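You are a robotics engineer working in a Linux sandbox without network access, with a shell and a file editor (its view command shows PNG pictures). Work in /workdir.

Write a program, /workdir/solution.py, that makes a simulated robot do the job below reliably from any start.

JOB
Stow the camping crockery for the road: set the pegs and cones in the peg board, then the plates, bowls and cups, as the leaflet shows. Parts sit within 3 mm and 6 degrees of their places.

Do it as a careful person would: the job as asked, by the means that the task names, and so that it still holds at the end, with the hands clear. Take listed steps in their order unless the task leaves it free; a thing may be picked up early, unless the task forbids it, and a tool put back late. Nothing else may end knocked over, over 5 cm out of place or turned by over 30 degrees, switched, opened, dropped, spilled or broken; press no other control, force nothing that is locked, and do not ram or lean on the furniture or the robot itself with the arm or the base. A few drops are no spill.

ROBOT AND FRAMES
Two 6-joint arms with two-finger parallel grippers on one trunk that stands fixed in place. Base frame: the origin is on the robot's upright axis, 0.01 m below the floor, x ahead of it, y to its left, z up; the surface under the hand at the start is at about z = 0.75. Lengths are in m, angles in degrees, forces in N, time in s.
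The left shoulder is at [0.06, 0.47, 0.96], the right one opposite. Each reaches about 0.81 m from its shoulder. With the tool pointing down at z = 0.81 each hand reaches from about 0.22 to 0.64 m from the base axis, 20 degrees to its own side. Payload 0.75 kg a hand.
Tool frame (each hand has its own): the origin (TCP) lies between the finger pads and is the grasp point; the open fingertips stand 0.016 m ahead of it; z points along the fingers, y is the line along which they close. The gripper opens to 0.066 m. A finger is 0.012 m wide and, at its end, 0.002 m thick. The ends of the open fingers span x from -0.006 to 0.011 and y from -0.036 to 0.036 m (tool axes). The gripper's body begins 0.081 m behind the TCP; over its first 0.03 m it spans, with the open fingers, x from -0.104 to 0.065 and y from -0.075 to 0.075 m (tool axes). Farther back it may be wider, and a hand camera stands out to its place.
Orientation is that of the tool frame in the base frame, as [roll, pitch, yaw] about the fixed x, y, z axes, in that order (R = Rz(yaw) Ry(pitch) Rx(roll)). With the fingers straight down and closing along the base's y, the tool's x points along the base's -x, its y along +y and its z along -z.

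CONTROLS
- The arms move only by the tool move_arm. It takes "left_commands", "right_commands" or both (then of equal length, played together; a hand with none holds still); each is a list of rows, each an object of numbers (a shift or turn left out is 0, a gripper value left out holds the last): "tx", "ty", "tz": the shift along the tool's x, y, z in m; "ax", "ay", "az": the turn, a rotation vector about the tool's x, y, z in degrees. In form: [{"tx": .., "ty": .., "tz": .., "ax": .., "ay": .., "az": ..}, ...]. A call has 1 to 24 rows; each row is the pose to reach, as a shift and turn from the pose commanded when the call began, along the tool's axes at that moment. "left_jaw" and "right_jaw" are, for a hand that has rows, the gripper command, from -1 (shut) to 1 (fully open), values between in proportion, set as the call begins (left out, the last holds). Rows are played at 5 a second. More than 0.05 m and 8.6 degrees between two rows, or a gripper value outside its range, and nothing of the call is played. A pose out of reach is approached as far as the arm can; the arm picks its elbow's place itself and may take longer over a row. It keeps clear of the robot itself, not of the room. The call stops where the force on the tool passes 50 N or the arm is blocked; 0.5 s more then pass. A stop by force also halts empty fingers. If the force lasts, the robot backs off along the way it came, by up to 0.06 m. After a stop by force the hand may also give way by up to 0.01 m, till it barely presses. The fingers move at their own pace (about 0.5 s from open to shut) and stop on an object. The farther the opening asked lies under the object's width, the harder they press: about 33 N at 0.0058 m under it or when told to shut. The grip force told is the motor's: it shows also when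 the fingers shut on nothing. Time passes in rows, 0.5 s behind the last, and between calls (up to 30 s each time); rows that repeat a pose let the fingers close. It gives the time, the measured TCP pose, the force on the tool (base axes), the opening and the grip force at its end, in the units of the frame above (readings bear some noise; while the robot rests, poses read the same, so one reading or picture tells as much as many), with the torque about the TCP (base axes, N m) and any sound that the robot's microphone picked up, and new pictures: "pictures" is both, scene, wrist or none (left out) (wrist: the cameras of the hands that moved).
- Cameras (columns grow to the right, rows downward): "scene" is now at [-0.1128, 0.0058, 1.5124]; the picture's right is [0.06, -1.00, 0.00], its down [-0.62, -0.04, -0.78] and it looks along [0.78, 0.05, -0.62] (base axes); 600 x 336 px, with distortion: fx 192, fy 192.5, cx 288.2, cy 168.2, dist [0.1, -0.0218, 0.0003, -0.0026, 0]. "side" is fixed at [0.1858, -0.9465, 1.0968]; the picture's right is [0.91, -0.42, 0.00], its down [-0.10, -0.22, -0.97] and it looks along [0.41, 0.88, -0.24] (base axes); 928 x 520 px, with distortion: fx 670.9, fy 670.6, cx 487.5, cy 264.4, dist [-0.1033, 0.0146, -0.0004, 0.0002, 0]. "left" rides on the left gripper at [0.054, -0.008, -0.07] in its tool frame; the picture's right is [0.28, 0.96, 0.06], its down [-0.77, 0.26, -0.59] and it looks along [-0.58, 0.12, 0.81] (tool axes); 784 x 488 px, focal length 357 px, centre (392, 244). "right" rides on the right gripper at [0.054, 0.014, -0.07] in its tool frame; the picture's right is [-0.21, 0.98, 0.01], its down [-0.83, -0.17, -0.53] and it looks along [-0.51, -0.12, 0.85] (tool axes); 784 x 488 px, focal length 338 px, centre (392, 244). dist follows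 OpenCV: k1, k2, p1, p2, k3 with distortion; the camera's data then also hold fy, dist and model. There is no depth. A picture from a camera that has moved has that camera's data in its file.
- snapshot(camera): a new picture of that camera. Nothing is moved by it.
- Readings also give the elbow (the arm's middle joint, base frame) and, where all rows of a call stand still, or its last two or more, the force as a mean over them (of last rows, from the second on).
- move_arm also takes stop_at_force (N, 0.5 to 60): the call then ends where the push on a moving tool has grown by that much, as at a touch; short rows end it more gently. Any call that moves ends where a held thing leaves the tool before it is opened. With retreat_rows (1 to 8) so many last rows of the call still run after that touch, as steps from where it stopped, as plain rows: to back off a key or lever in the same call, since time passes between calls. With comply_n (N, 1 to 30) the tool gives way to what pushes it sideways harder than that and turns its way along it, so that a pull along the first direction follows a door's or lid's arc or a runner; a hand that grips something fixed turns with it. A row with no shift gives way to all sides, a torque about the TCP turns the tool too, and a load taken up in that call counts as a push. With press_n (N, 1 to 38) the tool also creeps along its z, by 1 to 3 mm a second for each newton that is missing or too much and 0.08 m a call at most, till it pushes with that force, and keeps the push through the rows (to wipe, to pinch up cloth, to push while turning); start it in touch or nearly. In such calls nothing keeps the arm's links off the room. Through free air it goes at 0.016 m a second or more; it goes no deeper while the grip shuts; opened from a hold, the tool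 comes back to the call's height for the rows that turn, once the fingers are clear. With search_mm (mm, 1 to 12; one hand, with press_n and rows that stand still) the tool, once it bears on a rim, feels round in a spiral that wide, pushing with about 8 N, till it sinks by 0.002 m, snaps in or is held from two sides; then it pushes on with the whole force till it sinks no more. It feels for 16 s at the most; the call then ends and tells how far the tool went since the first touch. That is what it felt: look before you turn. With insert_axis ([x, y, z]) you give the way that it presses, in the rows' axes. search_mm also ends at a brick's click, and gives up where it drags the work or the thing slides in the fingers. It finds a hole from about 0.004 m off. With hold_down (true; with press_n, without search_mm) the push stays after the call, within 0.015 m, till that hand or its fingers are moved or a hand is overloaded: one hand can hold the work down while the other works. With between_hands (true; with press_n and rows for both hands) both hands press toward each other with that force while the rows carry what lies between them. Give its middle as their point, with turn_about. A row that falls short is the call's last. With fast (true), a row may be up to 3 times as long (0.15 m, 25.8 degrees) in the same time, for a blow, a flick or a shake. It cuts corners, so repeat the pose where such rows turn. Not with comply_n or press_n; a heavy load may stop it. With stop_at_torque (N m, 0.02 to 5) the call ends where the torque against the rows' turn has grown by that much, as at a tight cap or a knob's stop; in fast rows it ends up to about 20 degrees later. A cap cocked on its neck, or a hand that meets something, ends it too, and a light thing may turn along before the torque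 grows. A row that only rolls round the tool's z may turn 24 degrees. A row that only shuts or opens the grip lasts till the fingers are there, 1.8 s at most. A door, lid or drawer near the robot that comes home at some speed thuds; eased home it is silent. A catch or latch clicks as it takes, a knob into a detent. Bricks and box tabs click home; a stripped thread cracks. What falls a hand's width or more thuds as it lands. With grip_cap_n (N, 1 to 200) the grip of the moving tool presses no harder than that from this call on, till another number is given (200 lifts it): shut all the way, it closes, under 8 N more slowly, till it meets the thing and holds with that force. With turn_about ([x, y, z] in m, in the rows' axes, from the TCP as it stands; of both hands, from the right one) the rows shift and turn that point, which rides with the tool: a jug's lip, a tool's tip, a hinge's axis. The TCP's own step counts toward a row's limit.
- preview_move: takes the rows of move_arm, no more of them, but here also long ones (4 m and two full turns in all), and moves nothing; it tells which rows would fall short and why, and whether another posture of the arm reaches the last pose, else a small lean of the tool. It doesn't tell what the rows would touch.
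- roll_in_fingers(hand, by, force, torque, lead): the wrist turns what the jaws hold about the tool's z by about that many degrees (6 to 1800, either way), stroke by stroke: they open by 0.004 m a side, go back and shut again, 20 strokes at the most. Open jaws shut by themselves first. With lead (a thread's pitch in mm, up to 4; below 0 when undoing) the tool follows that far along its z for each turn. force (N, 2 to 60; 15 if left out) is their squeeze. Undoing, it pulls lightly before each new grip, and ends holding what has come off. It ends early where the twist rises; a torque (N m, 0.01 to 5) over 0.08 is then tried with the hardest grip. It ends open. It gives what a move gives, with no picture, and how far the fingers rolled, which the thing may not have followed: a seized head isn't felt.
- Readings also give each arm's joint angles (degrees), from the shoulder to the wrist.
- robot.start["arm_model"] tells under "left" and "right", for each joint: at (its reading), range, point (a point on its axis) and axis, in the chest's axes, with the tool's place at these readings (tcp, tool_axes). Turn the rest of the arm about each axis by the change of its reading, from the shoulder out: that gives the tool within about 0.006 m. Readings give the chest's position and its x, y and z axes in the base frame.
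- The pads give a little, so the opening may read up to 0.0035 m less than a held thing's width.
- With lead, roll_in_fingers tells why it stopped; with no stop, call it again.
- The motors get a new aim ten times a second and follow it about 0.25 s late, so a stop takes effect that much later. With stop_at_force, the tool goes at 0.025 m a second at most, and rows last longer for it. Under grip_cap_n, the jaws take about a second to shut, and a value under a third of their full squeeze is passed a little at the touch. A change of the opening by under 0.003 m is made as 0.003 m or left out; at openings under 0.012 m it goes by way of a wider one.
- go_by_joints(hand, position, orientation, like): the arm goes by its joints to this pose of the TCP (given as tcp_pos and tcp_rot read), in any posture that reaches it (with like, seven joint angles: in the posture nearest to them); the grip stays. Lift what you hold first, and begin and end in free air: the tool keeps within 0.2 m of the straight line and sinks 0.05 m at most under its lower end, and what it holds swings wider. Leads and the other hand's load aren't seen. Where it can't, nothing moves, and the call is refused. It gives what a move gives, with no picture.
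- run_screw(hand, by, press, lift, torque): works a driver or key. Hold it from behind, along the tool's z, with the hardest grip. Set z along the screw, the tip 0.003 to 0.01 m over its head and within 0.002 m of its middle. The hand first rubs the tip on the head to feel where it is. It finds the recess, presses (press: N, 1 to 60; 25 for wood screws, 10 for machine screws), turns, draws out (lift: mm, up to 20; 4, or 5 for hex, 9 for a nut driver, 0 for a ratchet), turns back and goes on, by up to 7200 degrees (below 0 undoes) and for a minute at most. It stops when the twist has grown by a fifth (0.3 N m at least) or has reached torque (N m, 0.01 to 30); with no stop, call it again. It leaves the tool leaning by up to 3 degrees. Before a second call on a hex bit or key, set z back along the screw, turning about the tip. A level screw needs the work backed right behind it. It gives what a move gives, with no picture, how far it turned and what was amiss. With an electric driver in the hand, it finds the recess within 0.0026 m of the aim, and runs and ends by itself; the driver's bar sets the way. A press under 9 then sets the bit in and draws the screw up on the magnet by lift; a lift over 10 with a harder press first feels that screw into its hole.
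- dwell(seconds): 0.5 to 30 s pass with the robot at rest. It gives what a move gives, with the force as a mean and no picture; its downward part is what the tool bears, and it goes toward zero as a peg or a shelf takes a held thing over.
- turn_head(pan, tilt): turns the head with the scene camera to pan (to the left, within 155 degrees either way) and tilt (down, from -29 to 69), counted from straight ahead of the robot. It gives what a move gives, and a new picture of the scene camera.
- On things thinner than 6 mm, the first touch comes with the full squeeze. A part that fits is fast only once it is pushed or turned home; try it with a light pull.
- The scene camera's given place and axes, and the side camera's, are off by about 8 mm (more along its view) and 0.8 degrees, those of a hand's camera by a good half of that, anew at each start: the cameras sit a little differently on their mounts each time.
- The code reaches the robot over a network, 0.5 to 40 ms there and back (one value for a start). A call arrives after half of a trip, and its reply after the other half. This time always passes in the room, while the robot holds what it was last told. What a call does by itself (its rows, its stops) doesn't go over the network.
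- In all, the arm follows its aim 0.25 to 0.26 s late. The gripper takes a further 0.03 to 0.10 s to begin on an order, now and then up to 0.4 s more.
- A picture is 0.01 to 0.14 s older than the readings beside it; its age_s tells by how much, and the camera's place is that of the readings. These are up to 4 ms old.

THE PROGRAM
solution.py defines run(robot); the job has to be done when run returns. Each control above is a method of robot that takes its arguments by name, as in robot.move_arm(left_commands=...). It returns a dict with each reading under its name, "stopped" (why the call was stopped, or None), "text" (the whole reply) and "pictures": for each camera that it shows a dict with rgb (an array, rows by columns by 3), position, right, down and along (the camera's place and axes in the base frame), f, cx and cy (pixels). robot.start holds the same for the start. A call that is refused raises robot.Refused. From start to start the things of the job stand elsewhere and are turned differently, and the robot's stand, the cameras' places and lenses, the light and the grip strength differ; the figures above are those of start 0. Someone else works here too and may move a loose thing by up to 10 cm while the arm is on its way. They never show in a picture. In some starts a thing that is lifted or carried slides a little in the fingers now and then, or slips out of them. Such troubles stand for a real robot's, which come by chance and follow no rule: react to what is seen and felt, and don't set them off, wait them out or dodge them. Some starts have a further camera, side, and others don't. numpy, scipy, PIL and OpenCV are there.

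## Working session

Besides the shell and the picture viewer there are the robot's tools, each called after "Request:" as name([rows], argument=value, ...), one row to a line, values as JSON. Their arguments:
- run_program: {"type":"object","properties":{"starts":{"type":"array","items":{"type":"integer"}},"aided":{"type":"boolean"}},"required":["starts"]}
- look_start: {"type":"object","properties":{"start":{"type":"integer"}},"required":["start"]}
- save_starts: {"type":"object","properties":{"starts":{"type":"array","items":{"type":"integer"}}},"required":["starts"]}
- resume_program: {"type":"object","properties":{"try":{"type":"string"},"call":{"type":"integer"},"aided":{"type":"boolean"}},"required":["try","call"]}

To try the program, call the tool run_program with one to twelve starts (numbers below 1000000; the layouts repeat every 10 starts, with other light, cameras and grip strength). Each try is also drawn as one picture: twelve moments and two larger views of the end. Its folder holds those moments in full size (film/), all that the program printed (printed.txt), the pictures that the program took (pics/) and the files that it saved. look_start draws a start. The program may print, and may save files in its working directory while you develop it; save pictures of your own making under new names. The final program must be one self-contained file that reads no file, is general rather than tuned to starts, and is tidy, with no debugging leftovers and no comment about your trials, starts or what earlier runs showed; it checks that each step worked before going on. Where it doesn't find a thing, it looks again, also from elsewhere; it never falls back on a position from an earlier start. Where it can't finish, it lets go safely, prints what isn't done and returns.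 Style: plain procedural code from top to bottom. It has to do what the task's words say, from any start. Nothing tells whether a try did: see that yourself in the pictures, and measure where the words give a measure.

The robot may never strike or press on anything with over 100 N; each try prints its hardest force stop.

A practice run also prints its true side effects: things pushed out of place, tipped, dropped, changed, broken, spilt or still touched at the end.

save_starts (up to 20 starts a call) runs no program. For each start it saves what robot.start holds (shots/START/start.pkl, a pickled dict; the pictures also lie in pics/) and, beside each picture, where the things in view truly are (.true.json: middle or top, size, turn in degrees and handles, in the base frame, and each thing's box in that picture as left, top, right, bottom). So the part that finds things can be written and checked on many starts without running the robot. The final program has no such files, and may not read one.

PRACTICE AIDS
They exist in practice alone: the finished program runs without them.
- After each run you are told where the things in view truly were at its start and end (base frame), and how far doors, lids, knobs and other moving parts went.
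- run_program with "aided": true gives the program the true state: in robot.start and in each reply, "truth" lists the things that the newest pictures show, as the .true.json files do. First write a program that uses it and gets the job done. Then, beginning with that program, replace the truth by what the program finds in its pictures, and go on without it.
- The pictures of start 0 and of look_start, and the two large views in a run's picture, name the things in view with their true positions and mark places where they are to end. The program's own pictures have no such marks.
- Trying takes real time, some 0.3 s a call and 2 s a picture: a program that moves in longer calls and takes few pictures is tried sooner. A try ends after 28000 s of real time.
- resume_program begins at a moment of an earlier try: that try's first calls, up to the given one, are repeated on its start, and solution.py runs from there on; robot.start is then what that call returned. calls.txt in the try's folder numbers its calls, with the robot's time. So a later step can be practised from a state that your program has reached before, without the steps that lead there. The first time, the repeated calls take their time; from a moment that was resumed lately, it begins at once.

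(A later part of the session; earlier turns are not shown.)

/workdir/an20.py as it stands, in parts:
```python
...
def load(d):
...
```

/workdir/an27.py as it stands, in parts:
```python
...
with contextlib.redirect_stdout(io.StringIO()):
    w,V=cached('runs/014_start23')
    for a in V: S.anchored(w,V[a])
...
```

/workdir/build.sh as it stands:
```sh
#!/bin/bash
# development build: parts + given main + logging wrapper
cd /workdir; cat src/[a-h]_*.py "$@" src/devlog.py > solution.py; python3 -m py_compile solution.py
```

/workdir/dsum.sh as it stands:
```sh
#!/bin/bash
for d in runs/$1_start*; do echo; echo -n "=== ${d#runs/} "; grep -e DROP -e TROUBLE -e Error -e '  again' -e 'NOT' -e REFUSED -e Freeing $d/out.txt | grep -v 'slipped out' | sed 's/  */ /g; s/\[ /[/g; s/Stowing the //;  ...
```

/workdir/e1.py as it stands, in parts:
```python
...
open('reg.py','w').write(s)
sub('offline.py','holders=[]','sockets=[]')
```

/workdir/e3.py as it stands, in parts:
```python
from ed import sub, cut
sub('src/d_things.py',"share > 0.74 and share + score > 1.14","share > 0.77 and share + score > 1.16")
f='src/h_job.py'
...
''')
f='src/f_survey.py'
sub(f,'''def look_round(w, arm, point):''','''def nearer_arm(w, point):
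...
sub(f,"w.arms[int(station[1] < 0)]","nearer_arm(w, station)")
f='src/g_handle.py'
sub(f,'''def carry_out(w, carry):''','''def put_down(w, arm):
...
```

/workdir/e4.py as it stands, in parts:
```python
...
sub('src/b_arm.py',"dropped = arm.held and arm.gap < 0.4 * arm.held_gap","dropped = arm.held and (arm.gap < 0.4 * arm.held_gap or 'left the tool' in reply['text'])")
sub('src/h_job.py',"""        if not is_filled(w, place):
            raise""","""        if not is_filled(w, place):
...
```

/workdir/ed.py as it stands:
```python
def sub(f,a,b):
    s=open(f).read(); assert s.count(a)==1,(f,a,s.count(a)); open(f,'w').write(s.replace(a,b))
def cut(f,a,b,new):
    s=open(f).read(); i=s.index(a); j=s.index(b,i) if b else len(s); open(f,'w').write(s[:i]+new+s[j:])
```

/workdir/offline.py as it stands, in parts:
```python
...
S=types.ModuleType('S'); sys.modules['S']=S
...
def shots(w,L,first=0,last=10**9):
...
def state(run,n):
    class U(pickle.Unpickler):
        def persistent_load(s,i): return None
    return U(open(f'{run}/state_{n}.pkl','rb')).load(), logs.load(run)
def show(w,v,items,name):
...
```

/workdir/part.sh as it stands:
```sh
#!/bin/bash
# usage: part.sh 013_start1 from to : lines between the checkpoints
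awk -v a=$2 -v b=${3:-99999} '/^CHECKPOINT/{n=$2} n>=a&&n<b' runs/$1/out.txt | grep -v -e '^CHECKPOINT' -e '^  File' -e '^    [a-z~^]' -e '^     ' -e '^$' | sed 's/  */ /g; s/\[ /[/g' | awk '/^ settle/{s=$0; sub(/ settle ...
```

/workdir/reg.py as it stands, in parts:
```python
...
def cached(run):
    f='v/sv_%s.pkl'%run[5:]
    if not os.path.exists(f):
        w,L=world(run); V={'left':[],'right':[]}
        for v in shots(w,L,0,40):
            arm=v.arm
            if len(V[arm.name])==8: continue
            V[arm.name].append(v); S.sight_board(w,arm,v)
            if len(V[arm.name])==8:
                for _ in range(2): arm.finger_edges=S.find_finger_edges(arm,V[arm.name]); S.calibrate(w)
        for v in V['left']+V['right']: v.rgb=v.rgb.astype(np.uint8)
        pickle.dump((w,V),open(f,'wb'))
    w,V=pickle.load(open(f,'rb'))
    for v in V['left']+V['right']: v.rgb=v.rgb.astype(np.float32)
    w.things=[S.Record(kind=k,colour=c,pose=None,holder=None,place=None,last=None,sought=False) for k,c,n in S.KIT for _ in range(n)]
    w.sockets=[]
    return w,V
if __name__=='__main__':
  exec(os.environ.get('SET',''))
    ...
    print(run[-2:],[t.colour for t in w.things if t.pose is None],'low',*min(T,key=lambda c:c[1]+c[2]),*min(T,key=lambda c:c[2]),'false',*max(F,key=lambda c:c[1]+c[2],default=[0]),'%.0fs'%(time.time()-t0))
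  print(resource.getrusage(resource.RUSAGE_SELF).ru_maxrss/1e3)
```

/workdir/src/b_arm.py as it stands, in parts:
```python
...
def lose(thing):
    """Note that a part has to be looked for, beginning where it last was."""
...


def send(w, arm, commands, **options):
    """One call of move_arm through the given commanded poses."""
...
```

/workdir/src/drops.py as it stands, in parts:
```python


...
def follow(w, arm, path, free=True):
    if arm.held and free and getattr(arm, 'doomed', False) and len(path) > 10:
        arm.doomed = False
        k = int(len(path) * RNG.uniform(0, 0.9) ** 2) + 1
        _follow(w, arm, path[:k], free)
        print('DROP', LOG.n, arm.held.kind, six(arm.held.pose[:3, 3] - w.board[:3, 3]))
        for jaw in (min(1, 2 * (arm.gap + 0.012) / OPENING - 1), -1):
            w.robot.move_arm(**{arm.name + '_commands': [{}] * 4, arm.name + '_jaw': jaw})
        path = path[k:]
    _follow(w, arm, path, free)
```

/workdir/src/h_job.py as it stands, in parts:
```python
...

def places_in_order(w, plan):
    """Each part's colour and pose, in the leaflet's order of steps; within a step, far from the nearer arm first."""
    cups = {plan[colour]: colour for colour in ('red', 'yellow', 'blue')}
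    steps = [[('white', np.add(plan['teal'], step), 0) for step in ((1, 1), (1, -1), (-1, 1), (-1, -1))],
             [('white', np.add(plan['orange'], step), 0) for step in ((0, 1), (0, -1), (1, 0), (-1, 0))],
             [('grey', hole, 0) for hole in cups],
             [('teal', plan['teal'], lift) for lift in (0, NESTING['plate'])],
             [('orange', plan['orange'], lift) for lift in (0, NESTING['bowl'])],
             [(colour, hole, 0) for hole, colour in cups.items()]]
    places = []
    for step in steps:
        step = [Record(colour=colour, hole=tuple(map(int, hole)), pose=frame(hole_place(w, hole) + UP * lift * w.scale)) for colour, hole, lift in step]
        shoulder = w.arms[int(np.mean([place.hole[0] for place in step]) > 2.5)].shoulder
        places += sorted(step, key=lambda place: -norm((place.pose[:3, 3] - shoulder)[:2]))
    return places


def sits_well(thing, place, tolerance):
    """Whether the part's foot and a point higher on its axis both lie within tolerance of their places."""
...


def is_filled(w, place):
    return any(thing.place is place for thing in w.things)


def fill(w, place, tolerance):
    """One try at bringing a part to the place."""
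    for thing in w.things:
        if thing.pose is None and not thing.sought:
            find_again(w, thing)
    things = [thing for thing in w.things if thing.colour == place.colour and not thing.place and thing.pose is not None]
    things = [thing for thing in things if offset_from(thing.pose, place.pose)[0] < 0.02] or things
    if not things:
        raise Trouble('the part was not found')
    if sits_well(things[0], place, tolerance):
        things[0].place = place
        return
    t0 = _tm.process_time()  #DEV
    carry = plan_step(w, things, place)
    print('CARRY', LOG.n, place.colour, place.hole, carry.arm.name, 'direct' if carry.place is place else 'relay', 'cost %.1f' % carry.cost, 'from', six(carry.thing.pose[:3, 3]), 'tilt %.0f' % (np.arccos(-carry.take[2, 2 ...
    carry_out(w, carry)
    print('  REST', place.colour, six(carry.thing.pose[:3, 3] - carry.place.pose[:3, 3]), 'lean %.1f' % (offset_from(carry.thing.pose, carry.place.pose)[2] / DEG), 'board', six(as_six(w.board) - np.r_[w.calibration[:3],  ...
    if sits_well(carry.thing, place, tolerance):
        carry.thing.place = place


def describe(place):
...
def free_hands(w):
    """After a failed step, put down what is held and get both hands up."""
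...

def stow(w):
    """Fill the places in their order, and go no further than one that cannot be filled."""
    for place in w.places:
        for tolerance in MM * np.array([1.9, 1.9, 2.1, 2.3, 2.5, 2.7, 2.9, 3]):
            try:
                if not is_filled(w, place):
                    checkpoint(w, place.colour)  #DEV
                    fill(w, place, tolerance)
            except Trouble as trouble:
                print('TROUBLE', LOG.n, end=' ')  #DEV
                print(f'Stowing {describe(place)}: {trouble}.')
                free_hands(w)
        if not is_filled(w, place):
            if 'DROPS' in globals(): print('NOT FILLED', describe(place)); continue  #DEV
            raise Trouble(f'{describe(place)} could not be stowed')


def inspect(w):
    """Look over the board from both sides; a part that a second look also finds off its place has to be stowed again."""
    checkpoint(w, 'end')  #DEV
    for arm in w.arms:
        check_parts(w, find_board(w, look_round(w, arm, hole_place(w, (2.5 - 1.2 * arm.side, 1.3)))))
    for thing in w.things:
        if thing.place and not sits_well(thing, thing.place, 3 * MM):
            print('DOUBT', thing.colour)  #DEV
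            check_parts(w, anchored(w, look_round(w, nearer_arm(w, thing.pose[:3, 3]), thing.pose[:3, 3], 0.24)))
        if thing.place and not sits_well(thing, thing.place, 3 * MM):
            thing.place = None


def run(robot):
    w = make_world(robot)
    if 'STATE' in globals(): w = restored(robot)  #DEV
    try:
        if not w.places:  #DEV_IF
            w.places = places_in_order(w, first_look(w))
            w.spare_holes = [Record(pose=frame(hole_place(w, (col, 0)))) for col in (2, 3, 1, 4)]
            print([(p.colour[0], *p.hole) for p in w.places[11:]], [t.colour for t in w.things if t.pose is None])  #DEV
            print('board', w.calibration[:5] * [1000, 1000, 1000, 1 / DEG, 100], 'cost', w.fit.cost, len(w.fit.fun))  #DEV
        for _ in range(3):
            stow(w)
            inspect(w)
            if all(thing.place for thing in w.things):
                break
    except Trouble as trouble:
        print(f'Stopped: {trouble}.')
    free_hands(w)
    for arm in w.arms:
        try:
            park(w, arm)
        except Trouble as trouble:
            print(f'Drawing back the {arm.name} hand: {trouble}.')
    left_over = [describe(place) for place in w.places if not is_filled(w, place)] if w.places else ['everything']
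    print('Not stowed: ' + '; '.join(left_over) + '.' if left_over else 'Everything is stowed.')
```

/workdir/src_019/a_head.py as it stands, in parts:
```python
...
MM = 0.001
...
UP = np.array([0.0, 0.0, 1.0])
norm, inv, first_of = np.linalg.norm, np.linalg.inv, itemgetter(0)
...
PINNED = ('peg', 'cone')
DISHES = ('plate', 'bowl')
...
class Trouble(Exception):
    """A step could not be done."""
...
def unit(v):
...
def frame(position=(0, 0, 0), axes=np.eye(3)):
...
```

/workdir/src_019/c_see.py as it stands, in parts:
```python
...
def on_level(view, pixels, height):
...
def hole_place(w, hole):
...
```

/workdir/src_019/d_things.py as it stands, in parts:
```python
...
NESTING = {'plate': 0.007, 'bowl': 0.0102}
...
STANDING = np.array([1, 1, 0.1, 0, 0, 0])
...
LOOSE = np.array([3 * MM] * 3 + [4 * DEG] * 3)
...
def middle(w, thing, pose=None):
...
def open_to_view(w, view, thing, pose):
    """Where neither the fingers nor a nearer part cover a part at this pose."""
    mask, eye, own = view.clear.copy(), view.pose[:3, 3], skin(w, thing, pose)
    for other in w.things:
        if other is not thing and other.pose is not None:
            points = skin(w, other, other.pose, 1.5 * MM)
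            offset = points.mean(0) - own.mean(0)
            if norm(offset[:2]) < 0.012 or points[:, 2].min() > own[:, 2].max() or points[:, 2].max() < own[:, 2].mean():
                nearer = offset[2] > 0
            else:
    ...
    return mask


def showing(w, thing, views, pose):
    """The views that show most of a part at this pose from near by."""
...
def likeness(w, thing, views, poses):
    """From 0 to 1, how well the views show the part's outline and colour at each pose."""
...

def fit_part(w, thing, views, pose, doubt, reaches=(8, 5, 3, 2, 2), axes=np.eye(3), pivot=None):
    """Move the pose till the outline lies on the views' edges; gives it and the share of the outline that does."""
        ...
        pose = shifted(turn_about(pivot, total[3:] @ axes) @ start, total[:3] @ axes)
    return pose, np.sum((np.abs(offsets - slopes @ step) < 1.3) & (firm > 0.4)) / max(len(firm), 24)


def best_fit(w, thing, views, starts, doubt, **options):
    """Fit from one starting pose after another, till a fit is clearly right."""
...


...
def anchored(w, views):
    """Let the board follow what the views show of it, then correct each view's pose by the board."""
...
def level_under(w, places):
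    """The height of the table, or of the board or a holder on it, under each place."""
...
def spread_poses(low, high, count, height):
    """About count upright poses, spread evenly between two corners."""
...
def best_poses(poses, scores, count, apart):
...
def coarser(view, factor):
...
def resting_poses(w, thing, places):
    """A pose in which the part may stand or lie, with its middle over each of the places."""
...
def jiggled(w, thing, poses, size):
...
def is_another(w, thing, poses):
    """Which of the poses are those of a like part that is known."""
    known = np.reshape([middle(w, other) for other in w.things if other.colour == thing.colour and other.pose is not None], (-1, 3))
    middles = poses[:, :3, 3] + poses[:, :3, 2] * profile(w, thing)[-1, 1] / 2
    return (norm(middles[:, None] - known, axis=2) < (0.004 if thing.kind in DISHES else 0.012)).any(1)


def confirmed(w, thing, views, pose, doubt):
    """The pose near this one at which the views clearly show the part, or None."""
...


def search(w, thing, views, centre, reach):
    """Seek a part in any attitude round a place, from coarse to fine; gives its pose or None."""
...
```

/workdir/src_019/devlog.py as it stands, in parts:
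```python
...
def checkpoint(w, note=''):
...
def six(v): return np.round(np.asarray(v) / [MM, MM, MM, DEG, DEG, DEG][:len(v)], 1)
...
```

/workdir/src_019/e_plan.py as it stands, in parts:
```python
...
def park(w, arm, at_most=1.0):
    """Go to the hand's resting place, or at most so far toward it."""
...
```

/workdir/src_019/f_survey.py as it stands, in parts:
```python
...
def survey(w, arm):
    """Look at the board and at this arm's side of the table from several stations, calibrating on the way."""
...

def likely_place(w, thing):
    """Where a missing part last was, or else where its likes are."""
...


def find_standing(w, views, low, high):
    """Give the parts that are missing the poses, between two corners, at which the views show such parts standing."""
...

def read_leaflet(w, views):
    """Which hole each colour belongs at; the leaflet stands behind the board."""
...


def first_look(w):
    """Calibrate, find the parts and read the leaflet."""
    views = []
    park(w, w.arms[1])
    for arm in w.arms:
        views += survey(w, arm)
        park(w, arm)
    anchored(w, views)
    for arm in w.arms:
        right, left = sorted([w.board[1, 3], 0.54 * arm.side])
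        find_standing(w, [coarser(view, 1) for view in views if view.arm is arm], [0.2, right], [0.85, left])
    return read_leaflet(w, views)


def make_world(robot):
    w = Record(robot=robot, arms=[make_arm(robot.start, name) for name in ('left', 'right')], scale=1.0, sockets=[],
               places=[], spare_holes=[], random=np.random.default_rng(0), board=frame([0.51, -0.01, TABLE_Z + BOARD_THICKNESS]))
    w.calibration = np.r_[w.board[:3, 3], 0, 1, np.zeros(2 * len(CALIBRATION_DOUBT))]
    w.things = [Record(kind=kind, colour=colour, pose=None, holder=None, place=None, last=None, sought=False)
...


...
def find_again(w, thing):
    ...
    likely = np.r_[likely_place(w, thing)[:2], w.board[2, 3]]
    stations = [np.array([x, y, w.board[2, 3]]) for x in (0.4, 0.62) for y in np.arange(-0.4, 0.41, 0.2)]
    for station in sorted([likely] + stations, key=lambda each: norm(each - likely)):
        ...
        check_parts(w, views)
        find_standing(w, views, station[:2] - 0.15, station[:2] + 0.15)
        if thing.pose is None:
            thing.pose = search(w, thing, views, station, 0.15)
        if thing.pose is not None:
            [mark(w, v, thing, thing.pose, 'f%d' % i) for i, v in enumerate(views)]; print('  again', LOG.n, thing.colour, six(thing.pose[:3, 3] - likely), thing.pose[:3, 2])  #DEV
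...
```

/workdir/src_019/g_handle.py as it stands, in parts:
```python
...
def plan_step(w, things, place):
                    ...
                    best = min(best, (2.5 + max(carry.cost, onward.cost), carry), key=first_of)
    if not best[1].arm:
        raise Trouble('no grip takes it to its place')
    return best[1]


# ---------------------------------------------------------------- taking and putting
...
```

```bash
cd /workdir && grep -n 'cand white' runs/020_start9/out.txt | head -10 | tr -s ' ' | cut -c1-80; cat > an30.py <<'E'
from reg import *
src=open('src/d_things.py').read()
i=src.index('def fit_part'); j=src.index('def best_fit')
code=src[i:j].replace('def fit_part','def fit2').replace("    return pose, np.sum((np.abs","""    good=(np.abs(offsets - slopes @ step) < 1.3) & (firm > 0.4); d=unit(slopes[:,:3])
    return np.linalg.eigvals(np.linalg.solve(d.T@d,d[good].T@d[good])).real.min()
    return pose, np.sum((np.abs""")
exec(code,S.__dict__)
old=S.confirmed; OUT=[]
def conf(w,t,views,pose,doubt):
    p,share=S.fit_part(w,t,views,pose,doubt,(4,3,2,2)); sc=S.likeness(w,t,views,p[None])[0]
    if share+sc>1.0 and share>.6 and not S.is_another(w,t,p[None])[0]:
        off=max(S.likeness(w,t,views,(p@S.frame([0,0,z]))[None])[0] for z in (-.009,.009))
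        OUT.append((t.colour[0],*(p[:3,3]*1000).astype(int),sc,share,S.fit2(w,t,views,p,doubt,(2,)),off/sc))
    return None
S.confirmed=conf
def show(tag):
    seen=[]; print(tag,end=' ')
    for o in OUT:
        if all(np.linalg.norm(np.subtract(o[1:4],s))>10 for s in seen): seen.append(o[1:4]); print('(%s %d,%d,%d l%.2f s%.2f w%.2f o%.2f)'%o,end='')
    print(); OUT.clear()
def last_state(run,n):
    k=max(int(f.split('_')[-1][:-4]) for f in glob.glob(run+'/state_*.pkl') if int(f.split('_')[-1][:-4])<n); return state(run,k)
if __name__=='__main__':
  for s,n in ((9,54),(12,171),(17,233),(19,160),(2,184),(19,171)):
    w,L=last_state('runs/020_start%d'%s,n); V=list(shots(w,L,n-10,n))[-3:]
    t=[t for t in w.things if t.pose is None][0]
    with contextlib.redirect_stdout(io.StringIO()):
        S.anchored(w,V); c=S.on_level(V[1],np.array([[392,170.]]),w.board[2,3])[0]; S.search(w,t,V,c,.15)
    show((s,n))
  for run in ('020_start9','014_start23','014_start25'):
    with contextlib.redirect_stdout(io.StringIO()):
        w,V=cached('runs/'+run); w.things=w.things[-11:]
        for arm in w.arms:
            r,l=sorted([w.board[1,3],.54*arm.side]); S.find_standing(w,S.anchored(w,V[arm.name]),[.2,r],[.85,l])
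    show(run)
E
python3 an30.py | sed 's/0\././g'
```

```text
21: cand white [433.3 137.3 760.2] [-0. 0. 1.] 5 0.60 0.97
22: cand white [481.1 175.1 760.1] [-0. -0. 1.] 6 0.63 0.96
23: cand white [523.9 170.2 760.1] [-0. 0. 1.] 5 0.56 0.95
24: cand white [566.6 165.2 760.2] [-0. -0. 1.] 5 0.55 0.96
25: cand white [476.2 132.4 760.1] [-0. -0. 1.] 6 0.56 0.97
26: cand white [438.3 180. 760.2] [-0. -0. 1.] 5 0.55 0.96
27: cand white [809.1 92.4 760.1] [0. 0. 1.] 1 0.45 0.78
28: cand white [519. 127.4 760.1] [-0. -0. 1.] 6 0.52 0.96
48: cand white [ 720.2 -195. 773.1] [ 0.48 -0.74 -0.47] 3 0.69 0.73
49: cand white [ 723.4 -180.1 771.5] [ 0.47 -0.76 -0.45] 3 0.63 0.70
(9, 54) (w 728,-226,763 l.69 s.83 w.50 o.95)(w 722,-247,765 l.62 s.71 w.37 o1.01)(w 711,-232,779 l.67 s.78 w.57 o1.00)(w 745,-258,744 l.65 s.77 w.46 o.99)(w 720,-238,769 l.66 s.75 w.35 o1.02)(w 751,-243,741 l.62 s.72 w.36 o1.02)(w 754,-254,737 l.65 s.75 w.33 o1.00)
(12, 171) (w 756,-141,738 l.68 s.82 w.60 o.95)(w 725,-143,766 l.62 s.88 w.81 o.99)(w 761,-149,731 l.66 s.85 w.59 o1.01)(w 729,-208,756 l.66 s.82 w.59 o1.01)(w 760,-195,729 l.61 s.82 w.61 o1.01)
(17, 233) (w 732,-142,753 l.74 s.86 w.32 o1.02)(w 725,-133,758 l.61 s.82 w.71 o1.13)(w 741,-196,744 l.60 s.74 w.31 o1.07)
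(19, 160) (w 717,-228,771 l.64 s.86 w.75 o1.07)(w 715,-117,782 l.52 s.85 w.50 o1.01)(w 738,-95,766 l.61 s.82 w.51 o1.01)(w 738,-53,769 l.60 s.72 w.61 o1.00)(w 737,-76,766 l.60 s.85 w.70 o1.01)(w 728,-100,772 l.60 s.81 w.67 o1.01)(w 728,-119,771 l.60 s.83 w.57 o1.05)(w 735,-64,771 l.61 s.79 w.44 o1.00)(w 729,-86,774 l.59 s.81 w.63 o1.02)
(2, 184) (w 727,-189,760 l.65 s.82 w.59 o1.01)(w 715,-231,768 l.65 s.78 w.59 o.99)(w 714,-184,772 l.68 s.79 w.57 o1.00)(w 716,-168,771 l.63 s.72 w.59 o1.00)(w 719,-155,770 l.62 s.80 w.60 o.99)(w 732,-201,755 l.62 s.79 w.64 o.99)(w 724,-215,760 l.61 s.82 w.59 o1.00)
(19, 171) (w 504,117,765 l.69 s.98 w.94 o.84)(w 498,180,766 l.63 s.85 w.45 o1.03)(w 499,165,770 l.63 s.80 w.55 o1.02)(w 509,120,752 l.60 s.74 w.48 o.90)(w 502,171,758 l.61 s.81 w.65 o.96)
020_start9 (g 841,525,760 l.24 s.82 w.72 o.69)(w 433,137,760 l.60 s.97 w.91 o.83)(w 481,175,760 l.62 s.95 w.84 o.78)(w 566,165,760 l.55 s.95 w.87 o.79)(w 524,170,760 l.56 s.95 w.84 o.75)(w 476,132,760 l.56 s.96 w.94 o.80)(w 809,92,760 l.45 s.78 w.51 o1.00)(w 438,179,760 l.55 s.96 w.94 o.79)(w 819,90,760 l.45 s.78 w.49 o1.01)(w 519,127,760 l.50 s.93 w.87 o.75)(w 561,122,760 l.51 s.91 w.86 o.76)(w 832,87,760 l.41 s.70 w.55 o.98)(w 843,85,760 l.40 s.71 w.48 o.95)(w 786,96,760 l.39 s.66 w.48 o1.05)(w 840,96,760 l.39 s.63 w.47 o.98)(w 819,101,760 l.38 s.64 w.45 o1.01)(g 404,-277,760 l.86 s.98 w.98 o.58)(g 475,-290,760 l.85 s.99 w.98 o.51)(g 545,-303,760 l.84 s.98 w.97 o.54)(w 757,-316,760 l.43 s.61 w.31 o1.03)(w 745,-314,760 l.40 s.61 w.43 o.99)
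014_start23 (w 424,290,766 l.55 s.96 w.92 o.79)(w 382,285,766 l.52 s.88 w.81 o.88)(w 466,294,766 l.48 s.93 w.92 o.76)(w 429,248,766 l.45 s.91 w.86 o.78)(w 512,257,766 l.47 s.90 w.88 o.69)(w 471,253,766 l.42 s.90 w.88 o.73)(w 507,299,766 l.44 s.91 w.82 o.74)(w 387,243,766 l.36 s.88 w.86 o.78)(w 402,516,766 l.29 s.75 w.20 o.86)(g 532,-204,766 l.85 s.99 w.99 o.37)(g 462,-212,766 l.86 s.99 w.98 o.43)(g 601,-196,766 l.80 s.99 w.98 o.42)
014_start25 (w 446,271,767 l.61 s.92 w.63 o.82)(w 401,222,767 l.65 s.92 w.77 o.86)(w 448,224,767 l.65 s.93 w.77 o.77)(w 496,226,767 l.58 s.92 w.85 o.74)(w 494,273,767 l.54 s.86 w.46 o.81)(w 399,269,767 l.52 s.94 w.73 o.85)(w 541,275,767 l.52 s.87 w.66 o.82)(w 344,373,767 l.43 s.60 w.35 o1.09)(w 543,228,767 l.41 s.79 w.66 o.71)(g 467,-229,767 l.86 s.99 w.98 o.45)(g 545,-224,767 l.85 s.99 w.99 o.49)(g 388,-234,767 l.84 s.99 w.98 o.58)
```

```bash
cd /workdir && cat > e5.py <<'E'
from ed import sub, cut
f='src/d_things.py'
cut(f,'def confirmed(',None,'''def finding(w, thing, views, pose, doubt):
    """How clearly the views show the part, ends and all, near this pose, and the pose that fits best."""
    pose, share = fit_part(w, thing, views, pose, doubt, (4, 3, 2, 2))
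    if share < 0.72:
        return 0, pose
    score, *beside = (likeness(w, thing, views, (pose @ frame(UP * along))[None])[0] for along in (0, -0.009, 0.009))
    print('  cand', thing.colour, six(pose[:3, 3]), pose[:3, 2], '%.3f %.2f %.2f' % (share * (score - max(beside)), score, share))  #DEV
    return share * (score - max(beside)) * (score > 0.3), pose


def seek_standing(w, thing, views, low, high):
    """Findings of such parts, upright, between two corners."""
    poses, findings = spread_poses(low, high, 60000, w.board[2, 3]), []
    if thing.kind not in PINNED:
        poses[:, 2, 3] = level_under(w, poses[:, :3, 3])
    scores = likeness(w, thing, views, poses) * ~is_another(w, thing, poses)
    for pose in best_poses(poses, scores, 45 if thing.kind == 'peg' else 10, 0.012):
        near = spread_poses(pose[:2, 3] - 3 * MM, pose[:2, 3] + 3 * MM, 64, pose[2, 3])
        findings.append(finding(w, thing, views, near[likeness(w, thing, views, near).argmax()], STANDING * 3 * MM))
    return findings


def seek_fallen(w, thing, views, centre, reach):
    """Findings of such parts in any attitude round a place, sought from coarse to fine."""
    poses = resting_poses(w, thing, centre + w.random.uniform(-reach, reach, (30000, 3)))
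    for factor in (4, 4, 3, 2, 2, 1, 1):
        shown = [coarser(view, min(factor, 2) if thing.kind == 'peg' else factor) for view in views]
        scores = sum(likeness(w, thing, [view], poses) for view in shown)
        best = best_poses(poses, scores * ~is_another(w, thing, poses), 20 + 10 * factor, 0.012 if thing.kind == 'peg' else 0.006)
        if not len(best):
            return []
        poses = np.r_[best, jiggled(w, thing, np.repeat(best, 100, 0), factor * 0.8 * MM)]
    return [finding(w, thing, views, pose, LOOSE) for pose in best if len(showing(w, thing, views, pose)) > 1]


def likely_place(w, thing):
    """Where a missing part last was, or else where its likes are."""
    likes = [other.pose[:3, 3] for other in w.things if other.kind == thing.kind and other.pose is not None]
    return np.mean(likes or [w.board[:3, 3]], axis=0) if thing.last is None else thing.last


def one_of_each_missing(w):
    return list({thing.colour: thing for thing in w.things if thing.pose is None}.values())


def adopt(w, colour, findings):
    """Give the poses of the clearest findings to the missing parts of that colour."""
    for clarity, pose in sorted(findings, key=first_of, reverse=True):
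        missing = [thing for thing in w.things if thing.colour == colour and thing.pose is None]
        if missing and clarity > 0.038 and not is_another(w, missing[0], pose[None])[0]:
            min(missing, key=lambda thing: norm(likely_place(w, thing) - pose[:3, 3])).pose = pose
            print('  adopt', colour, six(pose[:3, 3]), pose[:3, 2], '%.3f' % clarity)  #DEV
            if missing[0].kind in PINNED:
                w.sockets += [pose[:2, 3]] * (pose[2, 2] > 0.99)
''')
sub(f,"w.sockets += [pose[:2, 3]] * (pose[2, 2] > 0.99)","w.sockets.append(pose[:2, 3])")
sub(f,"            if missing[0].kind in PINNED:","            if missing[0].kind in PINNED and pose[2, 2] > 0.99:")
sub(f,'''    """Which of the poses are those of a like part that is known."""
    known = np.reshape([middle(w, other) for other in w.things if other.colour == thing.colour and other.pose is not None], (-1, 3))''','''    """Which of the poses are those of a like part that is known, or have been ruled out."""
    likes = [other for other in w.things + w.ruled_out if other.colour == thing.colour and other.pose is not None]
    known = np.reshape([middle(w, other) for other in likes], (-1, 3))''')
f='src/c_see.py'
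s=open(f).read().replace('adopt(','apply('); open(f,'w').write(s)
f='src/f_survey.py'
cut(f,'def likely_place','def read_leaflet','')
cut(f,'def first_look','def make_world','''def first_look(w):
    """Calibrate, find the parts and read the leaflet."""
    views = []
    park(w, w.arms[1])
    for arm in w.arms:
        views += survey(w, arm)
        park(w, arm)
    anchored(w, views)
    for thing in one_of_each_missing(w):
        findings = []
        for arm in w.arms:
            right, left = sorted([w.board[1, 3], 0.54 * arm.side])
            findings += seek_standing(w, thing, [view for view in views if view.arm is arm], [0.2, right], [0.85, left])
        adopt(w, thing.colour, findings)
    return read_leaflet(w, views)


''')
sub(f,"sockets=[],","sockets=[], ruled_out=[],")
sub(f,'''        find_standing(w, views, station[:2] - 0.15, station[:2] + 0.15)
        if thing.pose is None:
            thing.pose = search(w, thing, views, station, 0.15)
''','''        for each in one_of_each_missing(w):
            adopt(w, each.colour, seek_standing(w, each, views, station[:2] - 0.15, station[:2] + 0.15))
        if thing.pose is None:
            adopt(w, thing.colour, seek_fallen(w, thing, views, station, 0.15))
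''')
sub('src/g_handle.py','''    if not best[1].arm:
        raise''','''    if not best[1].arm:
        for thing in things:
            w.ruled_out.append(Record(**vars(thing)))
            lose(thing)
        raise''')
sub('src/drops.py',"        path = path[k:]","        send(w, arm, [arm.command])")
sub('offline.py','sockets=[]','sockets=[],ruled_out=[]')
sub('offline.py',"    return U(open(f'{run}/state_{n}.pkl','rb')).load(), logs.load(run)","    w=U(open(f'{run}/state_{n}.pkl','rb')).load(); w.__dict__.setdefault('ruled_out',[])\n    return w, logs.load(run)\ndef last_state(run,n):\n    k=max(int(f.split('_')[-1][:-4]) for f in glob.glob(run+'/state_*.pkl') if int(f.split('_')[-1][:-4])<n); return state(run,k)")
s=open('reg.py').read().replace("w.sockets=[]","w.sockets=[]; w.ruled_out=[]")
i=s.index("        for arm in w.arms:\n            r,l"); j=s.index("  print(resource")
s=s[:i]+'''        S.anchored(w,V['left']+V['right'])
        for t in S.one_of_each_missing(w):
            F=[]
            for arm in w.arms:
                r,l=sorted([w.board[1,3],.54*arm.side]); F+=S.seek_standing(w,t,V[arm.name],[.2,r],[.85,l])
            S.adopt(w,t.colour,F)
            for c,p in F:
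                if c and min(np.linalg.norm(x.pose[:2,3]-p[:2,3]) for x in w.things if x.pose is not None)>.004: print('false',t.colour[0],S.six(p[:3,3]).astype(int),'%.3f'%c)
    T=o.getvalue().split('\\n')
    print(run[5:].replace('_start','/'),[t.colour for t in w.things if t.pose is None],'low',*min((l.split()[-1],l.split()[1]) for l in T if 'adopt' in l),max([l for l in T if 'false' in l],key=lambda l:float(l.split()[-1]),default=''),'%.0fs'%(time.time()-t0))
'''+s[j:]
open('reg.py','w').write(s)
E
python3 e5.py; (python3 reg.py '014*' '013*' > v/r13.txt 2>&1 &) ; timeout 560 python3 reg.py '020*' '019_start3*'; sleep 100; cat v/r13.txt
```

```text
019/31 [] low 0.086 white  20s
019/32 [] low 0.048 white  19s
019/37 [] low 0.066 white  20s
020/1 [] low 0.117 white  23s
020/11 [] low 0.120 white  20s
020/12 [] low 0.055 white  21s
020/17 [] low 0.091 white  22s
020/19 [] low 0.075 white  22s
020/2 ['white'] low 0.055 white false w [342 196 758] 0.025 20s
020/22 [] low 0.043 white  19s
020/9 [] low 0.100 white false w [809  92 760] 0.001 21s
492.272
013/1 [] low 0.113 white  23s
013/11 [] low 0.116 white  21s
013/12 [] low 0.063 white  21s
013/17 [] low 0.087 white  21s
013/19 [] low 0.091 white  23s
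013/7 [] low 0.105 white  19s
013/9 [] low 0.102 white  21s
014/20 [] low 0.090 white  20s
014/21 [] low 0.127 white  19s
014/22 [] low 0.049 white  19s
014/23 [] low 0.053 white  19s
014/24 [] low 0.052 white  20s
014/25 [] low 0.071 white  17s
014/26 [] low 0.097 white  21s
014/27 [] low 0.107 white  21s
014/28 [] low 0.098 white  20s
014/29 [] low 0.091 white  21s
429.424
```

```bash
cd /workdir && ./part.sh 020_start19 575 720 | grep -v -e cand -e check | cut -c1-150 | head -48
```

```text
 again 597 orange [-1.4 2.2 3.7] [0.01 0.01 1. ]
CARRY 597 orange (4, 2) right direct cost 0.3 from [543.7 -160. 763.4] tilt 20 cpu 0.0
 before grip 601 [1.9 1.1 -1.7 0.1 -0.2 0. ] 1.00 0.67s[-0.7 -0.4 -1.1]
 shut 603 [2.4] 33.1 [0.5 0.2 -0.4 0.2 -0.2 -0.2]
 held 607 [-0.3 -2.3 1.1 0. -0.5 0.1] 0.87 0.68 4+5[0.1 0.6 0.1] 2+1[-0.1 -0.3 -0.4] [2.4]
 at [-1.8 -0.2 -4.1] lean 0.8 [-inf]s[-1.7 0. -7. ]s[-2.8 -1.3 -3.6]s[0.1 -0.7 -0.7] d[0.] [-0.8 -1.4] [-0.1]
 held 612 [0. -0. 0.1 0.1 -0. -0. ] 0.87 0.69 4+5[0.1 0.5 0.1] 2+1[-0.1 -0.3 -0.5] [2.4]
 at [-0.9 -1.5 -0.3] lean 0.1 [-inf]s[-0.8 -1.5 -3.1]s[0.3 0.7 0.9] d[0.] [0.4 -1.9] [-0.5]
 held 616 [0.2 0.4 -0.4 0.3 0.3 -0.1] 0.87 0.66 4+5[-0.1 0.3 0.2] 0+1[-0. -0.1 0. ] [2.4]
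 at [0.2 -1.3 -0.2] lean 0.5 [-inf]s[0.4 -1.4 -3. ]s[-1. -1.7 0.1]s[0.2 -1.3 -0.9]s[0.2 -1.1 -0.1] d[0.] [0.6 0.4] [1.2]
 held 623 [-0.1 -0.3 0.1 0. -0.1 0. ] 0.88 0.71 4+5[0. 0.4 0.1] 2+1[-0.1 -0.2 -0.4] [2.4]
 at [0.5 0.1 1. ] lean 0.3 [-inf]
 put 630 1.00 0.76 4+5[0.1 0. 0.2] 3+6[-0. 0.3 -0.2]
 REST orange [2.1 -4.5 -8.8] lean 0.2 board [1.6 -0.4 -0.3]
CARRY 630 orange (4, 2) right direct cost 0.3 from [548.8 -164.9 760.7] tilt 20 cpu 0.0
 before grip 633 [-0.3 0.2 0.3 0. 0.2 -0. ] 1.00 0.66s[-2. -0.4 0.9]s[-0.3 -0.2 0.6]
 shut 636 [2.4] 33.1 [-0. 0.1 0.4 -0.1 -0.1 0.2]
 held 639 [-0. -0.2 0.1 0.3 -0.1 0. ] 0.88 0.72 4+5[0. 0.4 0.2] 0+1[-0. -0.2 0.1] [2.4]
 at [1.8 -4.4 -5.4] lean 0.6 [5.5]s[2. -4.2 -13.1]s[-0.1 -0.3 -1.6] d[5.5] [-0.2 -0.2] [6.2]
 held 643 [-0.7 0.6 -1.2 1. 0.8 0.4] 0.90 0.68 4+5[0.1 0.4 0.2] 2+1[-0.1 -0.2 -0.2] [2.4]
 at [-0.8 -0.7 6.7] lean 1.5 [6.8]s[-0.2 -0.6 -0.9] d[6.8] [-1.4 0.4] [6.]
 held 646 [0.9 -0.7 0.7 -0.7 -1.1 -0.4] 0.95 0.69 4+5[-0. 0.4 0.2] 2+1[-0.1 -0.2 -0.4] [2.4]
 at [-1.2 0.4 5.6] lean 1.3 [6.]s[-1.7 0.6 -2.1]s[-0.6 0.3 -0.3] d[6.] [-0.9 0.1] [5.6]
 held 650 [-0.1 -0.1 0.3 -0.2 -0.1 0. ] 0.88 0.69 4+5[-0.1 0.5 0.1] 2+1[-0.1 -0.3 -0.4] [2.4]
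 at [-0.7 0. 5.5] lean 0.2 [5.7]
 put 657 0.99 0.75 4+6[-0.1 0. 0.1] 3+7[0.1 0.4 0. ]
 REST orange [-0.7 0.5 -8.9] lean 0.1 board [1.6 -0.4 -0.3]
CARRY 657 orange (4, 2) right direct cost 0.3 from [545.9 -159.9 760.6] tilt 20 cpu 0.0
 before grip 660 [-0.4 0.5 0.5 -0. 0.2 -0. ] 1.00 0.68s[-0.3 -0. 0.6]
 shut 662 [2.4] 33.5 [0.2 0.5 1.1 0. -0.2 0. ]
 held 665 [-0.1 -0.4 0.3 0.5 -0.1 0.1] 0.91 0.69 4+5[-0.2 0.4 0.1] 2+1[-0.1 -0.3 -0.4] [2.4]
 at [-1. 0.7 -4.8] lean 0.7 [5.4]s[-0.7 0.9 -12.5]s[-0.6 -0.7 -2.4]s[-0.3 0.7 -1.3]s[-0.3 -0.6 -1.5] d[5.4] [0.3 0.8] [6.8]
 held 672 [0.2 0.3 -0. -0.1 -0.2 -0.1] 0.98 0.69 4+5[-0.1 0.3 0.1] 0+1[-0. -0.1 0. ] [2.4]
 at [0.7 1.2 7. ] lean 0.5 [5.4]s[0.5 1.2 -0.7]s[-1.3 0.7 1.2]s[0.7 0. 1.6]s[-0.7 -0.3 0.2] d[5.4] [0.4 -0.5] [5.2]
 held 678 [0. -0.4 0.1 0.1 -0.1 0. ] 0.91 0.69 4+5[0.2 0.4 0.1] 2+1[-0.2 -0.3 -0.6] [2.4]
 at [-0.2 -0.8 4.9] lean 0.1 [5.2]
 put 685 1.00 0.75 4+6[0.1 0. 0.2] 3+7[0.1 0.3 -0.2]
 REST orange [1. 0.3 -8.9] lean 0.1 board [1.7 -0.4 -0.3]
CARRY 685 orange (4, 2) right direct cost 0.3 from [547.7 -160.1 760.5] tilt 20 cpu 0.0
 before grip 688 [-0.5 0.5 0.5 -0. 0.2 -0. ] 1.00 0.68s[0.7 0.4 -0.4]
 shut 690 [2.4] 33.3 [1.3 0.8 -0.2 -0. -0.1 0.2]
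 held 693 [-0.3 -0.3 0.2 0.8 0. 0.1] 0.91 0.72 4+5[-0.1 0.4 0.2] 2+1[-0.1 -0.3 -0.5] [2.4]
 at [0.1 0.7 -2.8] lean 0.9 [6.8]s[0.4 1. -10.5]s[0.8 0.2 0.1] d[6.8] [-0.2 -0.7] [6.9]
 held 697 [0.1 0.2 0. -0.2 -0.3 -0.1] 0.84 0.72 4+5[-0.1 0.3 0.1] 2+1[-0. -0.2 -0.3] [2.4]
 at [0.2 -0.7 7.1] lean 0.3 [6.8]s[0.1 -0.6 -0.6] d[6.8] [0. -0.6] [5.1]
 held 700 [0. 0. -0.2 0.1 0. -0. ] 0.87 0.69 4+5[-0. 0.4 0. ] 2+1[-0.1 -0.2 -0.2] [2.4]
 at [-0.2 -0.8 5.2] lean 0.4 [7.]s[-0.2 -0.7 -2.4]s[0.1 -0.7 -0.7] d[7.] [0.4 -0.4] [7.1]
```

```bash
cd /workdir && cat > e6.py <<'E'
from ed import sub, cut
f='src/d_things.py'
sub(f,'''    return (norm(middles[:, None] - known, axis=2) < (0.004 if thing.kind in DISHES else 0.012)).any(1)''',
'''    room = [0.03, 0.03, 0.55 * NESTING[thing.kind]] if thing.kind in DISHES else 0.012
    return (norm((middles[:, None] - known) / room, axis=2) < 1).any(1)''')
sub(f,"if other.colour == thing.colour and other.pose is not None]\n    known","if other.colour == thing.colour and other.pose is not None and other is not thing]\n    known")
sub(f,"def adopt(w, colour, findings):","def adopt(w, colour, findings, least=0.02):")
sub(f,"clarity > 0.038","clarity > least")
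f='src/f_survey.py'
sub(f,"seek_fallen(w, thing, views, station, 0.15))","seek_fallen(w, thing, views, station, 0.15), 0.04)")
sub(f,"for x in (0.4, 0.62) for","for x in (0.3, 0.5, 0.7) for")
f='src/h_job.py'
cut(f,'def stow(w):','def inspect','''def stow(w):
    """Fill the places in their order, and go no further than one that cannot be filled."""
    while empty_places(w):
        place = empty_places(w)[0]
        if not place.tolerances:
            if 'DROPS' in globals() and place.colour != 'white': print('NOT FILLED', describe(place)); w.places = [p for p in w.places if p.colour != place.colour or any(t.place is p for t in w.things)]; continue  #DEV
            raise Trouble(f'{describe(place)} could not be stowed')
        try:
            checkpoint(w, place.colour)  #DEV
            if LOG.n > 1500: raise SystemError('too long')  #DEV
            fill(w, place, MM * place.tolerances.pop(0))
        except Trouble as trouble:
            print('TROUBLE', LOG.n, end=' ')  #DEV
            print(f'Stowing {describe(place)}: {trouble}.')
            free_hands(w)


''')
sub(f,'''def is_filled(w, place):
    return any(thing.place is place for thing in w.things)''','''def empty_places(w):
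    return [place for place in w.places if not any(thing.place is place for thing in w.things)]''')
sub(f,"[describe(place) for place in w.places if not is_filled(w, place)] if","[describe(place) for place in empty_places(w)] if")
sub(f,"if all(thing.place for thing in w.things):","if not empty_places(w):")
sub(f,"""        step = [Record(colour=colour, hole=tuple(map(int, hole)), pose=frame(hole_place(w, hole) + UP * lift * w.scale)) for colour, hole, lift in step]""",
"""        step = [Record(colour=colour, hole=tuple(map(int, hole)), pose=frame(hole_place(w, hole) + UP * lift * w.scale),
                       tolerances=list(TOLERANCES)) for colour, hole, lift in step]""")
sub(f,"def places_in_order","""# How far off its place (mm) a part may be measured after each further try.
TOLERANCES = (1.9, 1.9, 2.1, 2.3, 2.5, 2.7, 2.9, 3)


def places_in_order""")
sub(f,'''    if sits_well(carry.thing, place, tolerance):
        carry.thing.place = place
''','''    for other in w.things:
        if other is not carry.thing and other.pose is not None and other.kind in DISHES and is_another(w, other, other.pose[None])[0]:
            lose(other)
    if sits_well(carry.thing, place, tolerance):
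        carry.thing.place = place
''')
E
python3 e6.py; sed -i "s/-e '  again' -e 'NOT'/-e '  again' -e Stopped -e 'NOT'/" dsum.sh; ./build.sh src/drops.py; ./part.sh 020_start12 392 470 | grep -v -e cand -e check | cut -c1-130 | head -20
```

```text
(no output)
```

```bash
cd /workdir && python3 - <<'E'
from ed import sub
sub('src/h_job.py',"if other is not carry.thing and other.pose is not None and other.kind in DISHES and is_another(w, other, other.pose[None])[0]:","if other.place and other.colour == place.colour and sits_well(carry.thing, other.place, 2 * MM):")
E
./build.sh src/drops.py
```

```text
(no output)
```

Request:
run_program(starts=[2,9,12,17,19,21,7])

```text
start 2: the program ran to its end; ended at 1202 s after 880 calls; force stops 0; side effects: none; picture: runs/021_start2/film.png
truly, at the start (base frame, m): 
truly, at the end (base frame, m): peg board middle [0.51, -0.045, 0.75], turned -94.0 degrees; crockery peg middle [0.609, 0.09, 0.786], turned -94.0 degrees; crockery peg middle [0.6, -0.023, 0.786], turned -127.0 degrees; crockery peg middle [0.487, -0.015, 0.786], turned -111.0 degrees; crockery peg middle [0.495, 0.099, 0.786], turned -97.0 degrees; crockery peg middle [0.539, -0.076, 0.786], turned -130.0 degrees; crockery peg middle [0.591, -0.137, 0.786], turned -124.0 degrees; crockery peg middle [0.531, -0.189, 0.786], turned -175.0 degrees; crockery peg middle [0.478, -0.129, 0.786], turned -109.0 degrees; cup cone middle [0.417, -0.181, 0.771], turned -90.0 degrees; camping cup middle [0.435, 0.046, 0.795], turned -53.0 degrees; cup cone middle [0.434, 0.046, 0.771], turned -69.0 degrees; camping cup middle [0.427, -0.067, 0.795], turned -41.0 degrees; cup cone middle [0.426, -0.067, 0.771], turned -77.0 degrees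; camping cup middle [0.418, -0.18, 0.795], turned -103.0 degrees; camping plate middle [0.549, 0.037, 0.778], turned -49.0 degrees
Everything is stowed.
real time 1233 cpu 96

start 9: the program ran to its end; ended at 1150 s after 812 calls; force stops 0; side effects: none; picture: runs/021_start9/film.png
truly, at the start (base frame, m): 
truly, at the end (base frame, m): peg board middle [0.532, -0.071, 0.751], turned -98.0 degrees; crockery peg middle [0.631, 0.047, 0.785], turned -95.0 degrees; crockery peg middle [0.616, -0.057, 0.785], turned -119.0 degrees; crockery peg middle [0.512, -0.042, 0.785], turned -110.0 degrees; crockery peg middle [0.601, -0.161, 0.785], turned -121.0 degrees; crockery peg middle [0.527, 0.062, 0.785], turned -102.0 degrees; crockery peg middle [0.542, -0.205, 0.785], turned -107.0 degrees; crockery peg middle [0.557, -0.101, 0.785], turned -129.0 degrees; crockery peg middle [0.497, -0.146, 0.785], turned -124.0 degrees; cup cone middle [0.468, 0.018, 0.771], turned -86.0 degrees; camping cup middle [0.469, 0.019, 0.793], turned -35.0 degrees; cup cone middle [0.438, -0.19, 0.771], turned -122.0 degrees; camping cup middle [0.453, -0.086, 0.793], turned -88.0 degrees; cup cone middle [0.453, -0.086, 0.771], turned -44.0 degrees; camping cup middle [0.438, -0.19, 0.793], turned -85.0 degrees; camping plate middle [0.572, 0.003, 0.772], turned 76.0 degrees
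Everything is stowed.
real time 1135 cpu 96

start 12: the program ran to its end; ended at 1222 s after 808 calls; force stops 0; side effects: crock plate1 was dropped, not set down; picture: runs/021_start12/film.png
truly, at the start (base frame, m): 
truly, at the end (base frame, m): peg board middle [0.513, -0.05, 0.75], turned -95.0 degrees; crockery peg middle [0.613, 0.084, 0.786], turned -81.0 degrees; crockery peg middle [0.604, -0.03, 0.786], turned -169.0 degrees; crockery peg middle [0.481, -0.134, 0.786], turned -135.0 degrees; crockery peg middle [0.49, -0.02, 0.786], turned -113.0 degrees; crockery peg middle [0.499, 0.094, 0.786], turned -109.0 degrees; crockery peg middle [0.542, -0.082, 0.786], turned -29.0 degrees; crockery peg middle [0.594, -0.143, 0.786], turned -140.0 degrees; crockery peg middle [0.533, -0.195, 0.786], turned -139.0 degrees; cup cone middle [0.42, -0.185, 0.771], turned -92.0 degrees; camping cup middle [0.439, 0.042, 0.795], turned -53.0 degrees; cup cone middle [0.438, 0.042, 0.771], turned -70.0 degrees; camping cup middle [0.429, -0.071, 0.795], turned -34.0 degrees; cup cone middle [0.429, -0.072, 0.771], turned -78.0 degrees; camping cup middle [0.421, -0.184, 0.795], turned -75.0 degrees; camping plate middle [0.553, 0.031, 0.778], turned -157.0 degrees
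Everything is stowed.
real time 1222 cpu 107

start 17: the program ran to its end; ended at 1202 s after 835 calls; force stops 0; side effects: none; picture: runs/021_start17/film.png
truly, at the start (base frame, m): 
truly, at the end (base frame, m): peg board middle [0.524, -0.03, 0.748], turned -96.0 degrees; crockery peg middle [0.614, -0.011, 0.784], turned -109.0 degrees; crockery peg middle [0.625, 0.1, 0.784], turned -51.0 degrees; crockery peg middle [0.502, 0.0, 0.784], turned -106.0 degrees; crockery peg middle [0.602, -0.123, 0.784], turned -124.0 degrees; crockery peg middle [0.514, 0.111, 0.784], turned -100.0 degrees; crockery peg middle [0.552, -0.061, 0.784], turned -98.0 degrees; crockery peg middle [0.541, -0.172, 0.784], turned -135.0 degrees; crockery peg middle [0.491, -0.111, 0.784], turned -114.0 degrees; cup cone middle [0.43, -0.16, 0.769], turned -87.0 degrees; camping cup middle [0.454, 0.062, 0.793], turned -54.0 degrees; cup cone middle [0.453, 0.062, 0.769], turned -67.0 degrees; camping cup middle [0.441, -0.049, 0.793], turned -77.0 degrees; cup cone middle [0.441, -0.049, 0.769], turned -69.0 degrees; camping cup middle [0.429, -0.161, 0.793], turned -62.0 degrees; camping plate middle [0.563, 0.049, 0.776], turned -153.0 degrees
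Everything is stowed.
real time 1176 cpu 103

start 19: the program ran to its end; ended at 2325 s after 1161 calls; force stops 0; side effects: none; picture: runs/021_start19/film.png
truly, at the start (base frame, m): 
truly, at the end (base frame, m): 
ite peg at column 4, row 3; the orange bowl at column 5, row 3; the orange bowl at column 5, row 3; the yellow cup at column 2, row 1; the blue cup at column 4, row 1; the red cup at column 6, row 1.
real time 2201 cpu 593

start 21: the program ran to its end; ended at 1000 s after 668 calls; force stops 0; side effects: none; picture: runs/021_start21/film.png
truly, at the start (base frame, m): 
truly, at the end (base frame, m): peg board middle [0.504, -0.056, 0.757], turned -96.0 degrees; crockery peg middle [0.597, -0.038, 0.794], turned -105.0 degrees; crockery peg middle [0.584, -0.153, 0.794], turned -140.0 degrees; crockery peg middle [0.609, 0.077, 0.794], turned -102.0 degrees; crockery peg middle [0.533, -0.089, 0.794], turned -102.0 degrees; crockery peg middle [0.481, -0.025, 0.794], turned -118.0 degrees; crockery peg middle [0.494, 0.09, 0.794], turned -102.0 degrees; crockery peg middle [0.52, -0.204, 0.794], turned -141.0 degrees; crockery peg middle [0.468, -0.14, 0.794], turned -121.0 degrees; cup cone middle [0.418, -0.076, 0.778], turned -79.0 degrees; camping cup middle [0.431, 0.04, 0.803], turned -44.0 degrees; cup cone middle [0.405, -0.191, 0.778], turned -82.0 degrees; camping cup middle [0.418, -0.076, 0.803], turned -51.0 degrees; cup cone middle [0.431, 0.039, 0.778], turned -60.0 degrees; camping cup middle [0.406, -0.19, 0.803], turned -59.0 degrees; camping plate middle [0.546, 0.025, 0.779], turned 150.0 degrees
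Everything is stowed.
real time 937 cpu 97

start 7: the program ran to its end; ended at 1429 s after 1028 calls; force stops 0; side effects: none; picture: runs/021_start7/film.png
truly, at the start (base frame, m): 
truly, at the end (base frame, m): peg board middle [0.525, -0.033, 0.748], turned -96.0 degrees; crockery peg middle [0.615, -0.015, 0.784], turned -111.0 degrees; crockery peg middle [0.627, 0.097, 0.784], turned -107.0 degrees; crockery peg middle [0.503, -0.003, 0.784], turned -82.0 degrees; crockery peg middle [0.492, -0.114, 0.784], turned 164.0 degrees; crockery peg middle [0.516, 0.109, 0.784], turned -106.0 degrees; crockery peg middle [0.603, -0.125, 0.784], turned -126.0 degrees; crockery peg middle [0.554, -0.064, 0.784], turned -101.0 degrees; crockery peg middle [0.542, -0.175, 0.784], turned -141.0 degrees; cup cone middle [0.431, -0.163, 0.769], turned -85.0 degrees; camping cup middle [0.454, 0.059, 0.793], turned -57.0 degrees; cup cone middle [0.454, 0.059, 0.769], turned -70.0 degrees; camping cup middle [0.442, -0.052, 0.793], turned -77.0 degrees; cup cone middle [0.442, -0.052, 0.769], turned -61.0 degrees; camping cup middle [0.433, -0.164, 0.793], turned -48.0 degrees; camping plate middle [0.566, 0.046, 0.777], turned -147.0 degrees
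Everything is stowed.
real time 1767 cpu 118
```

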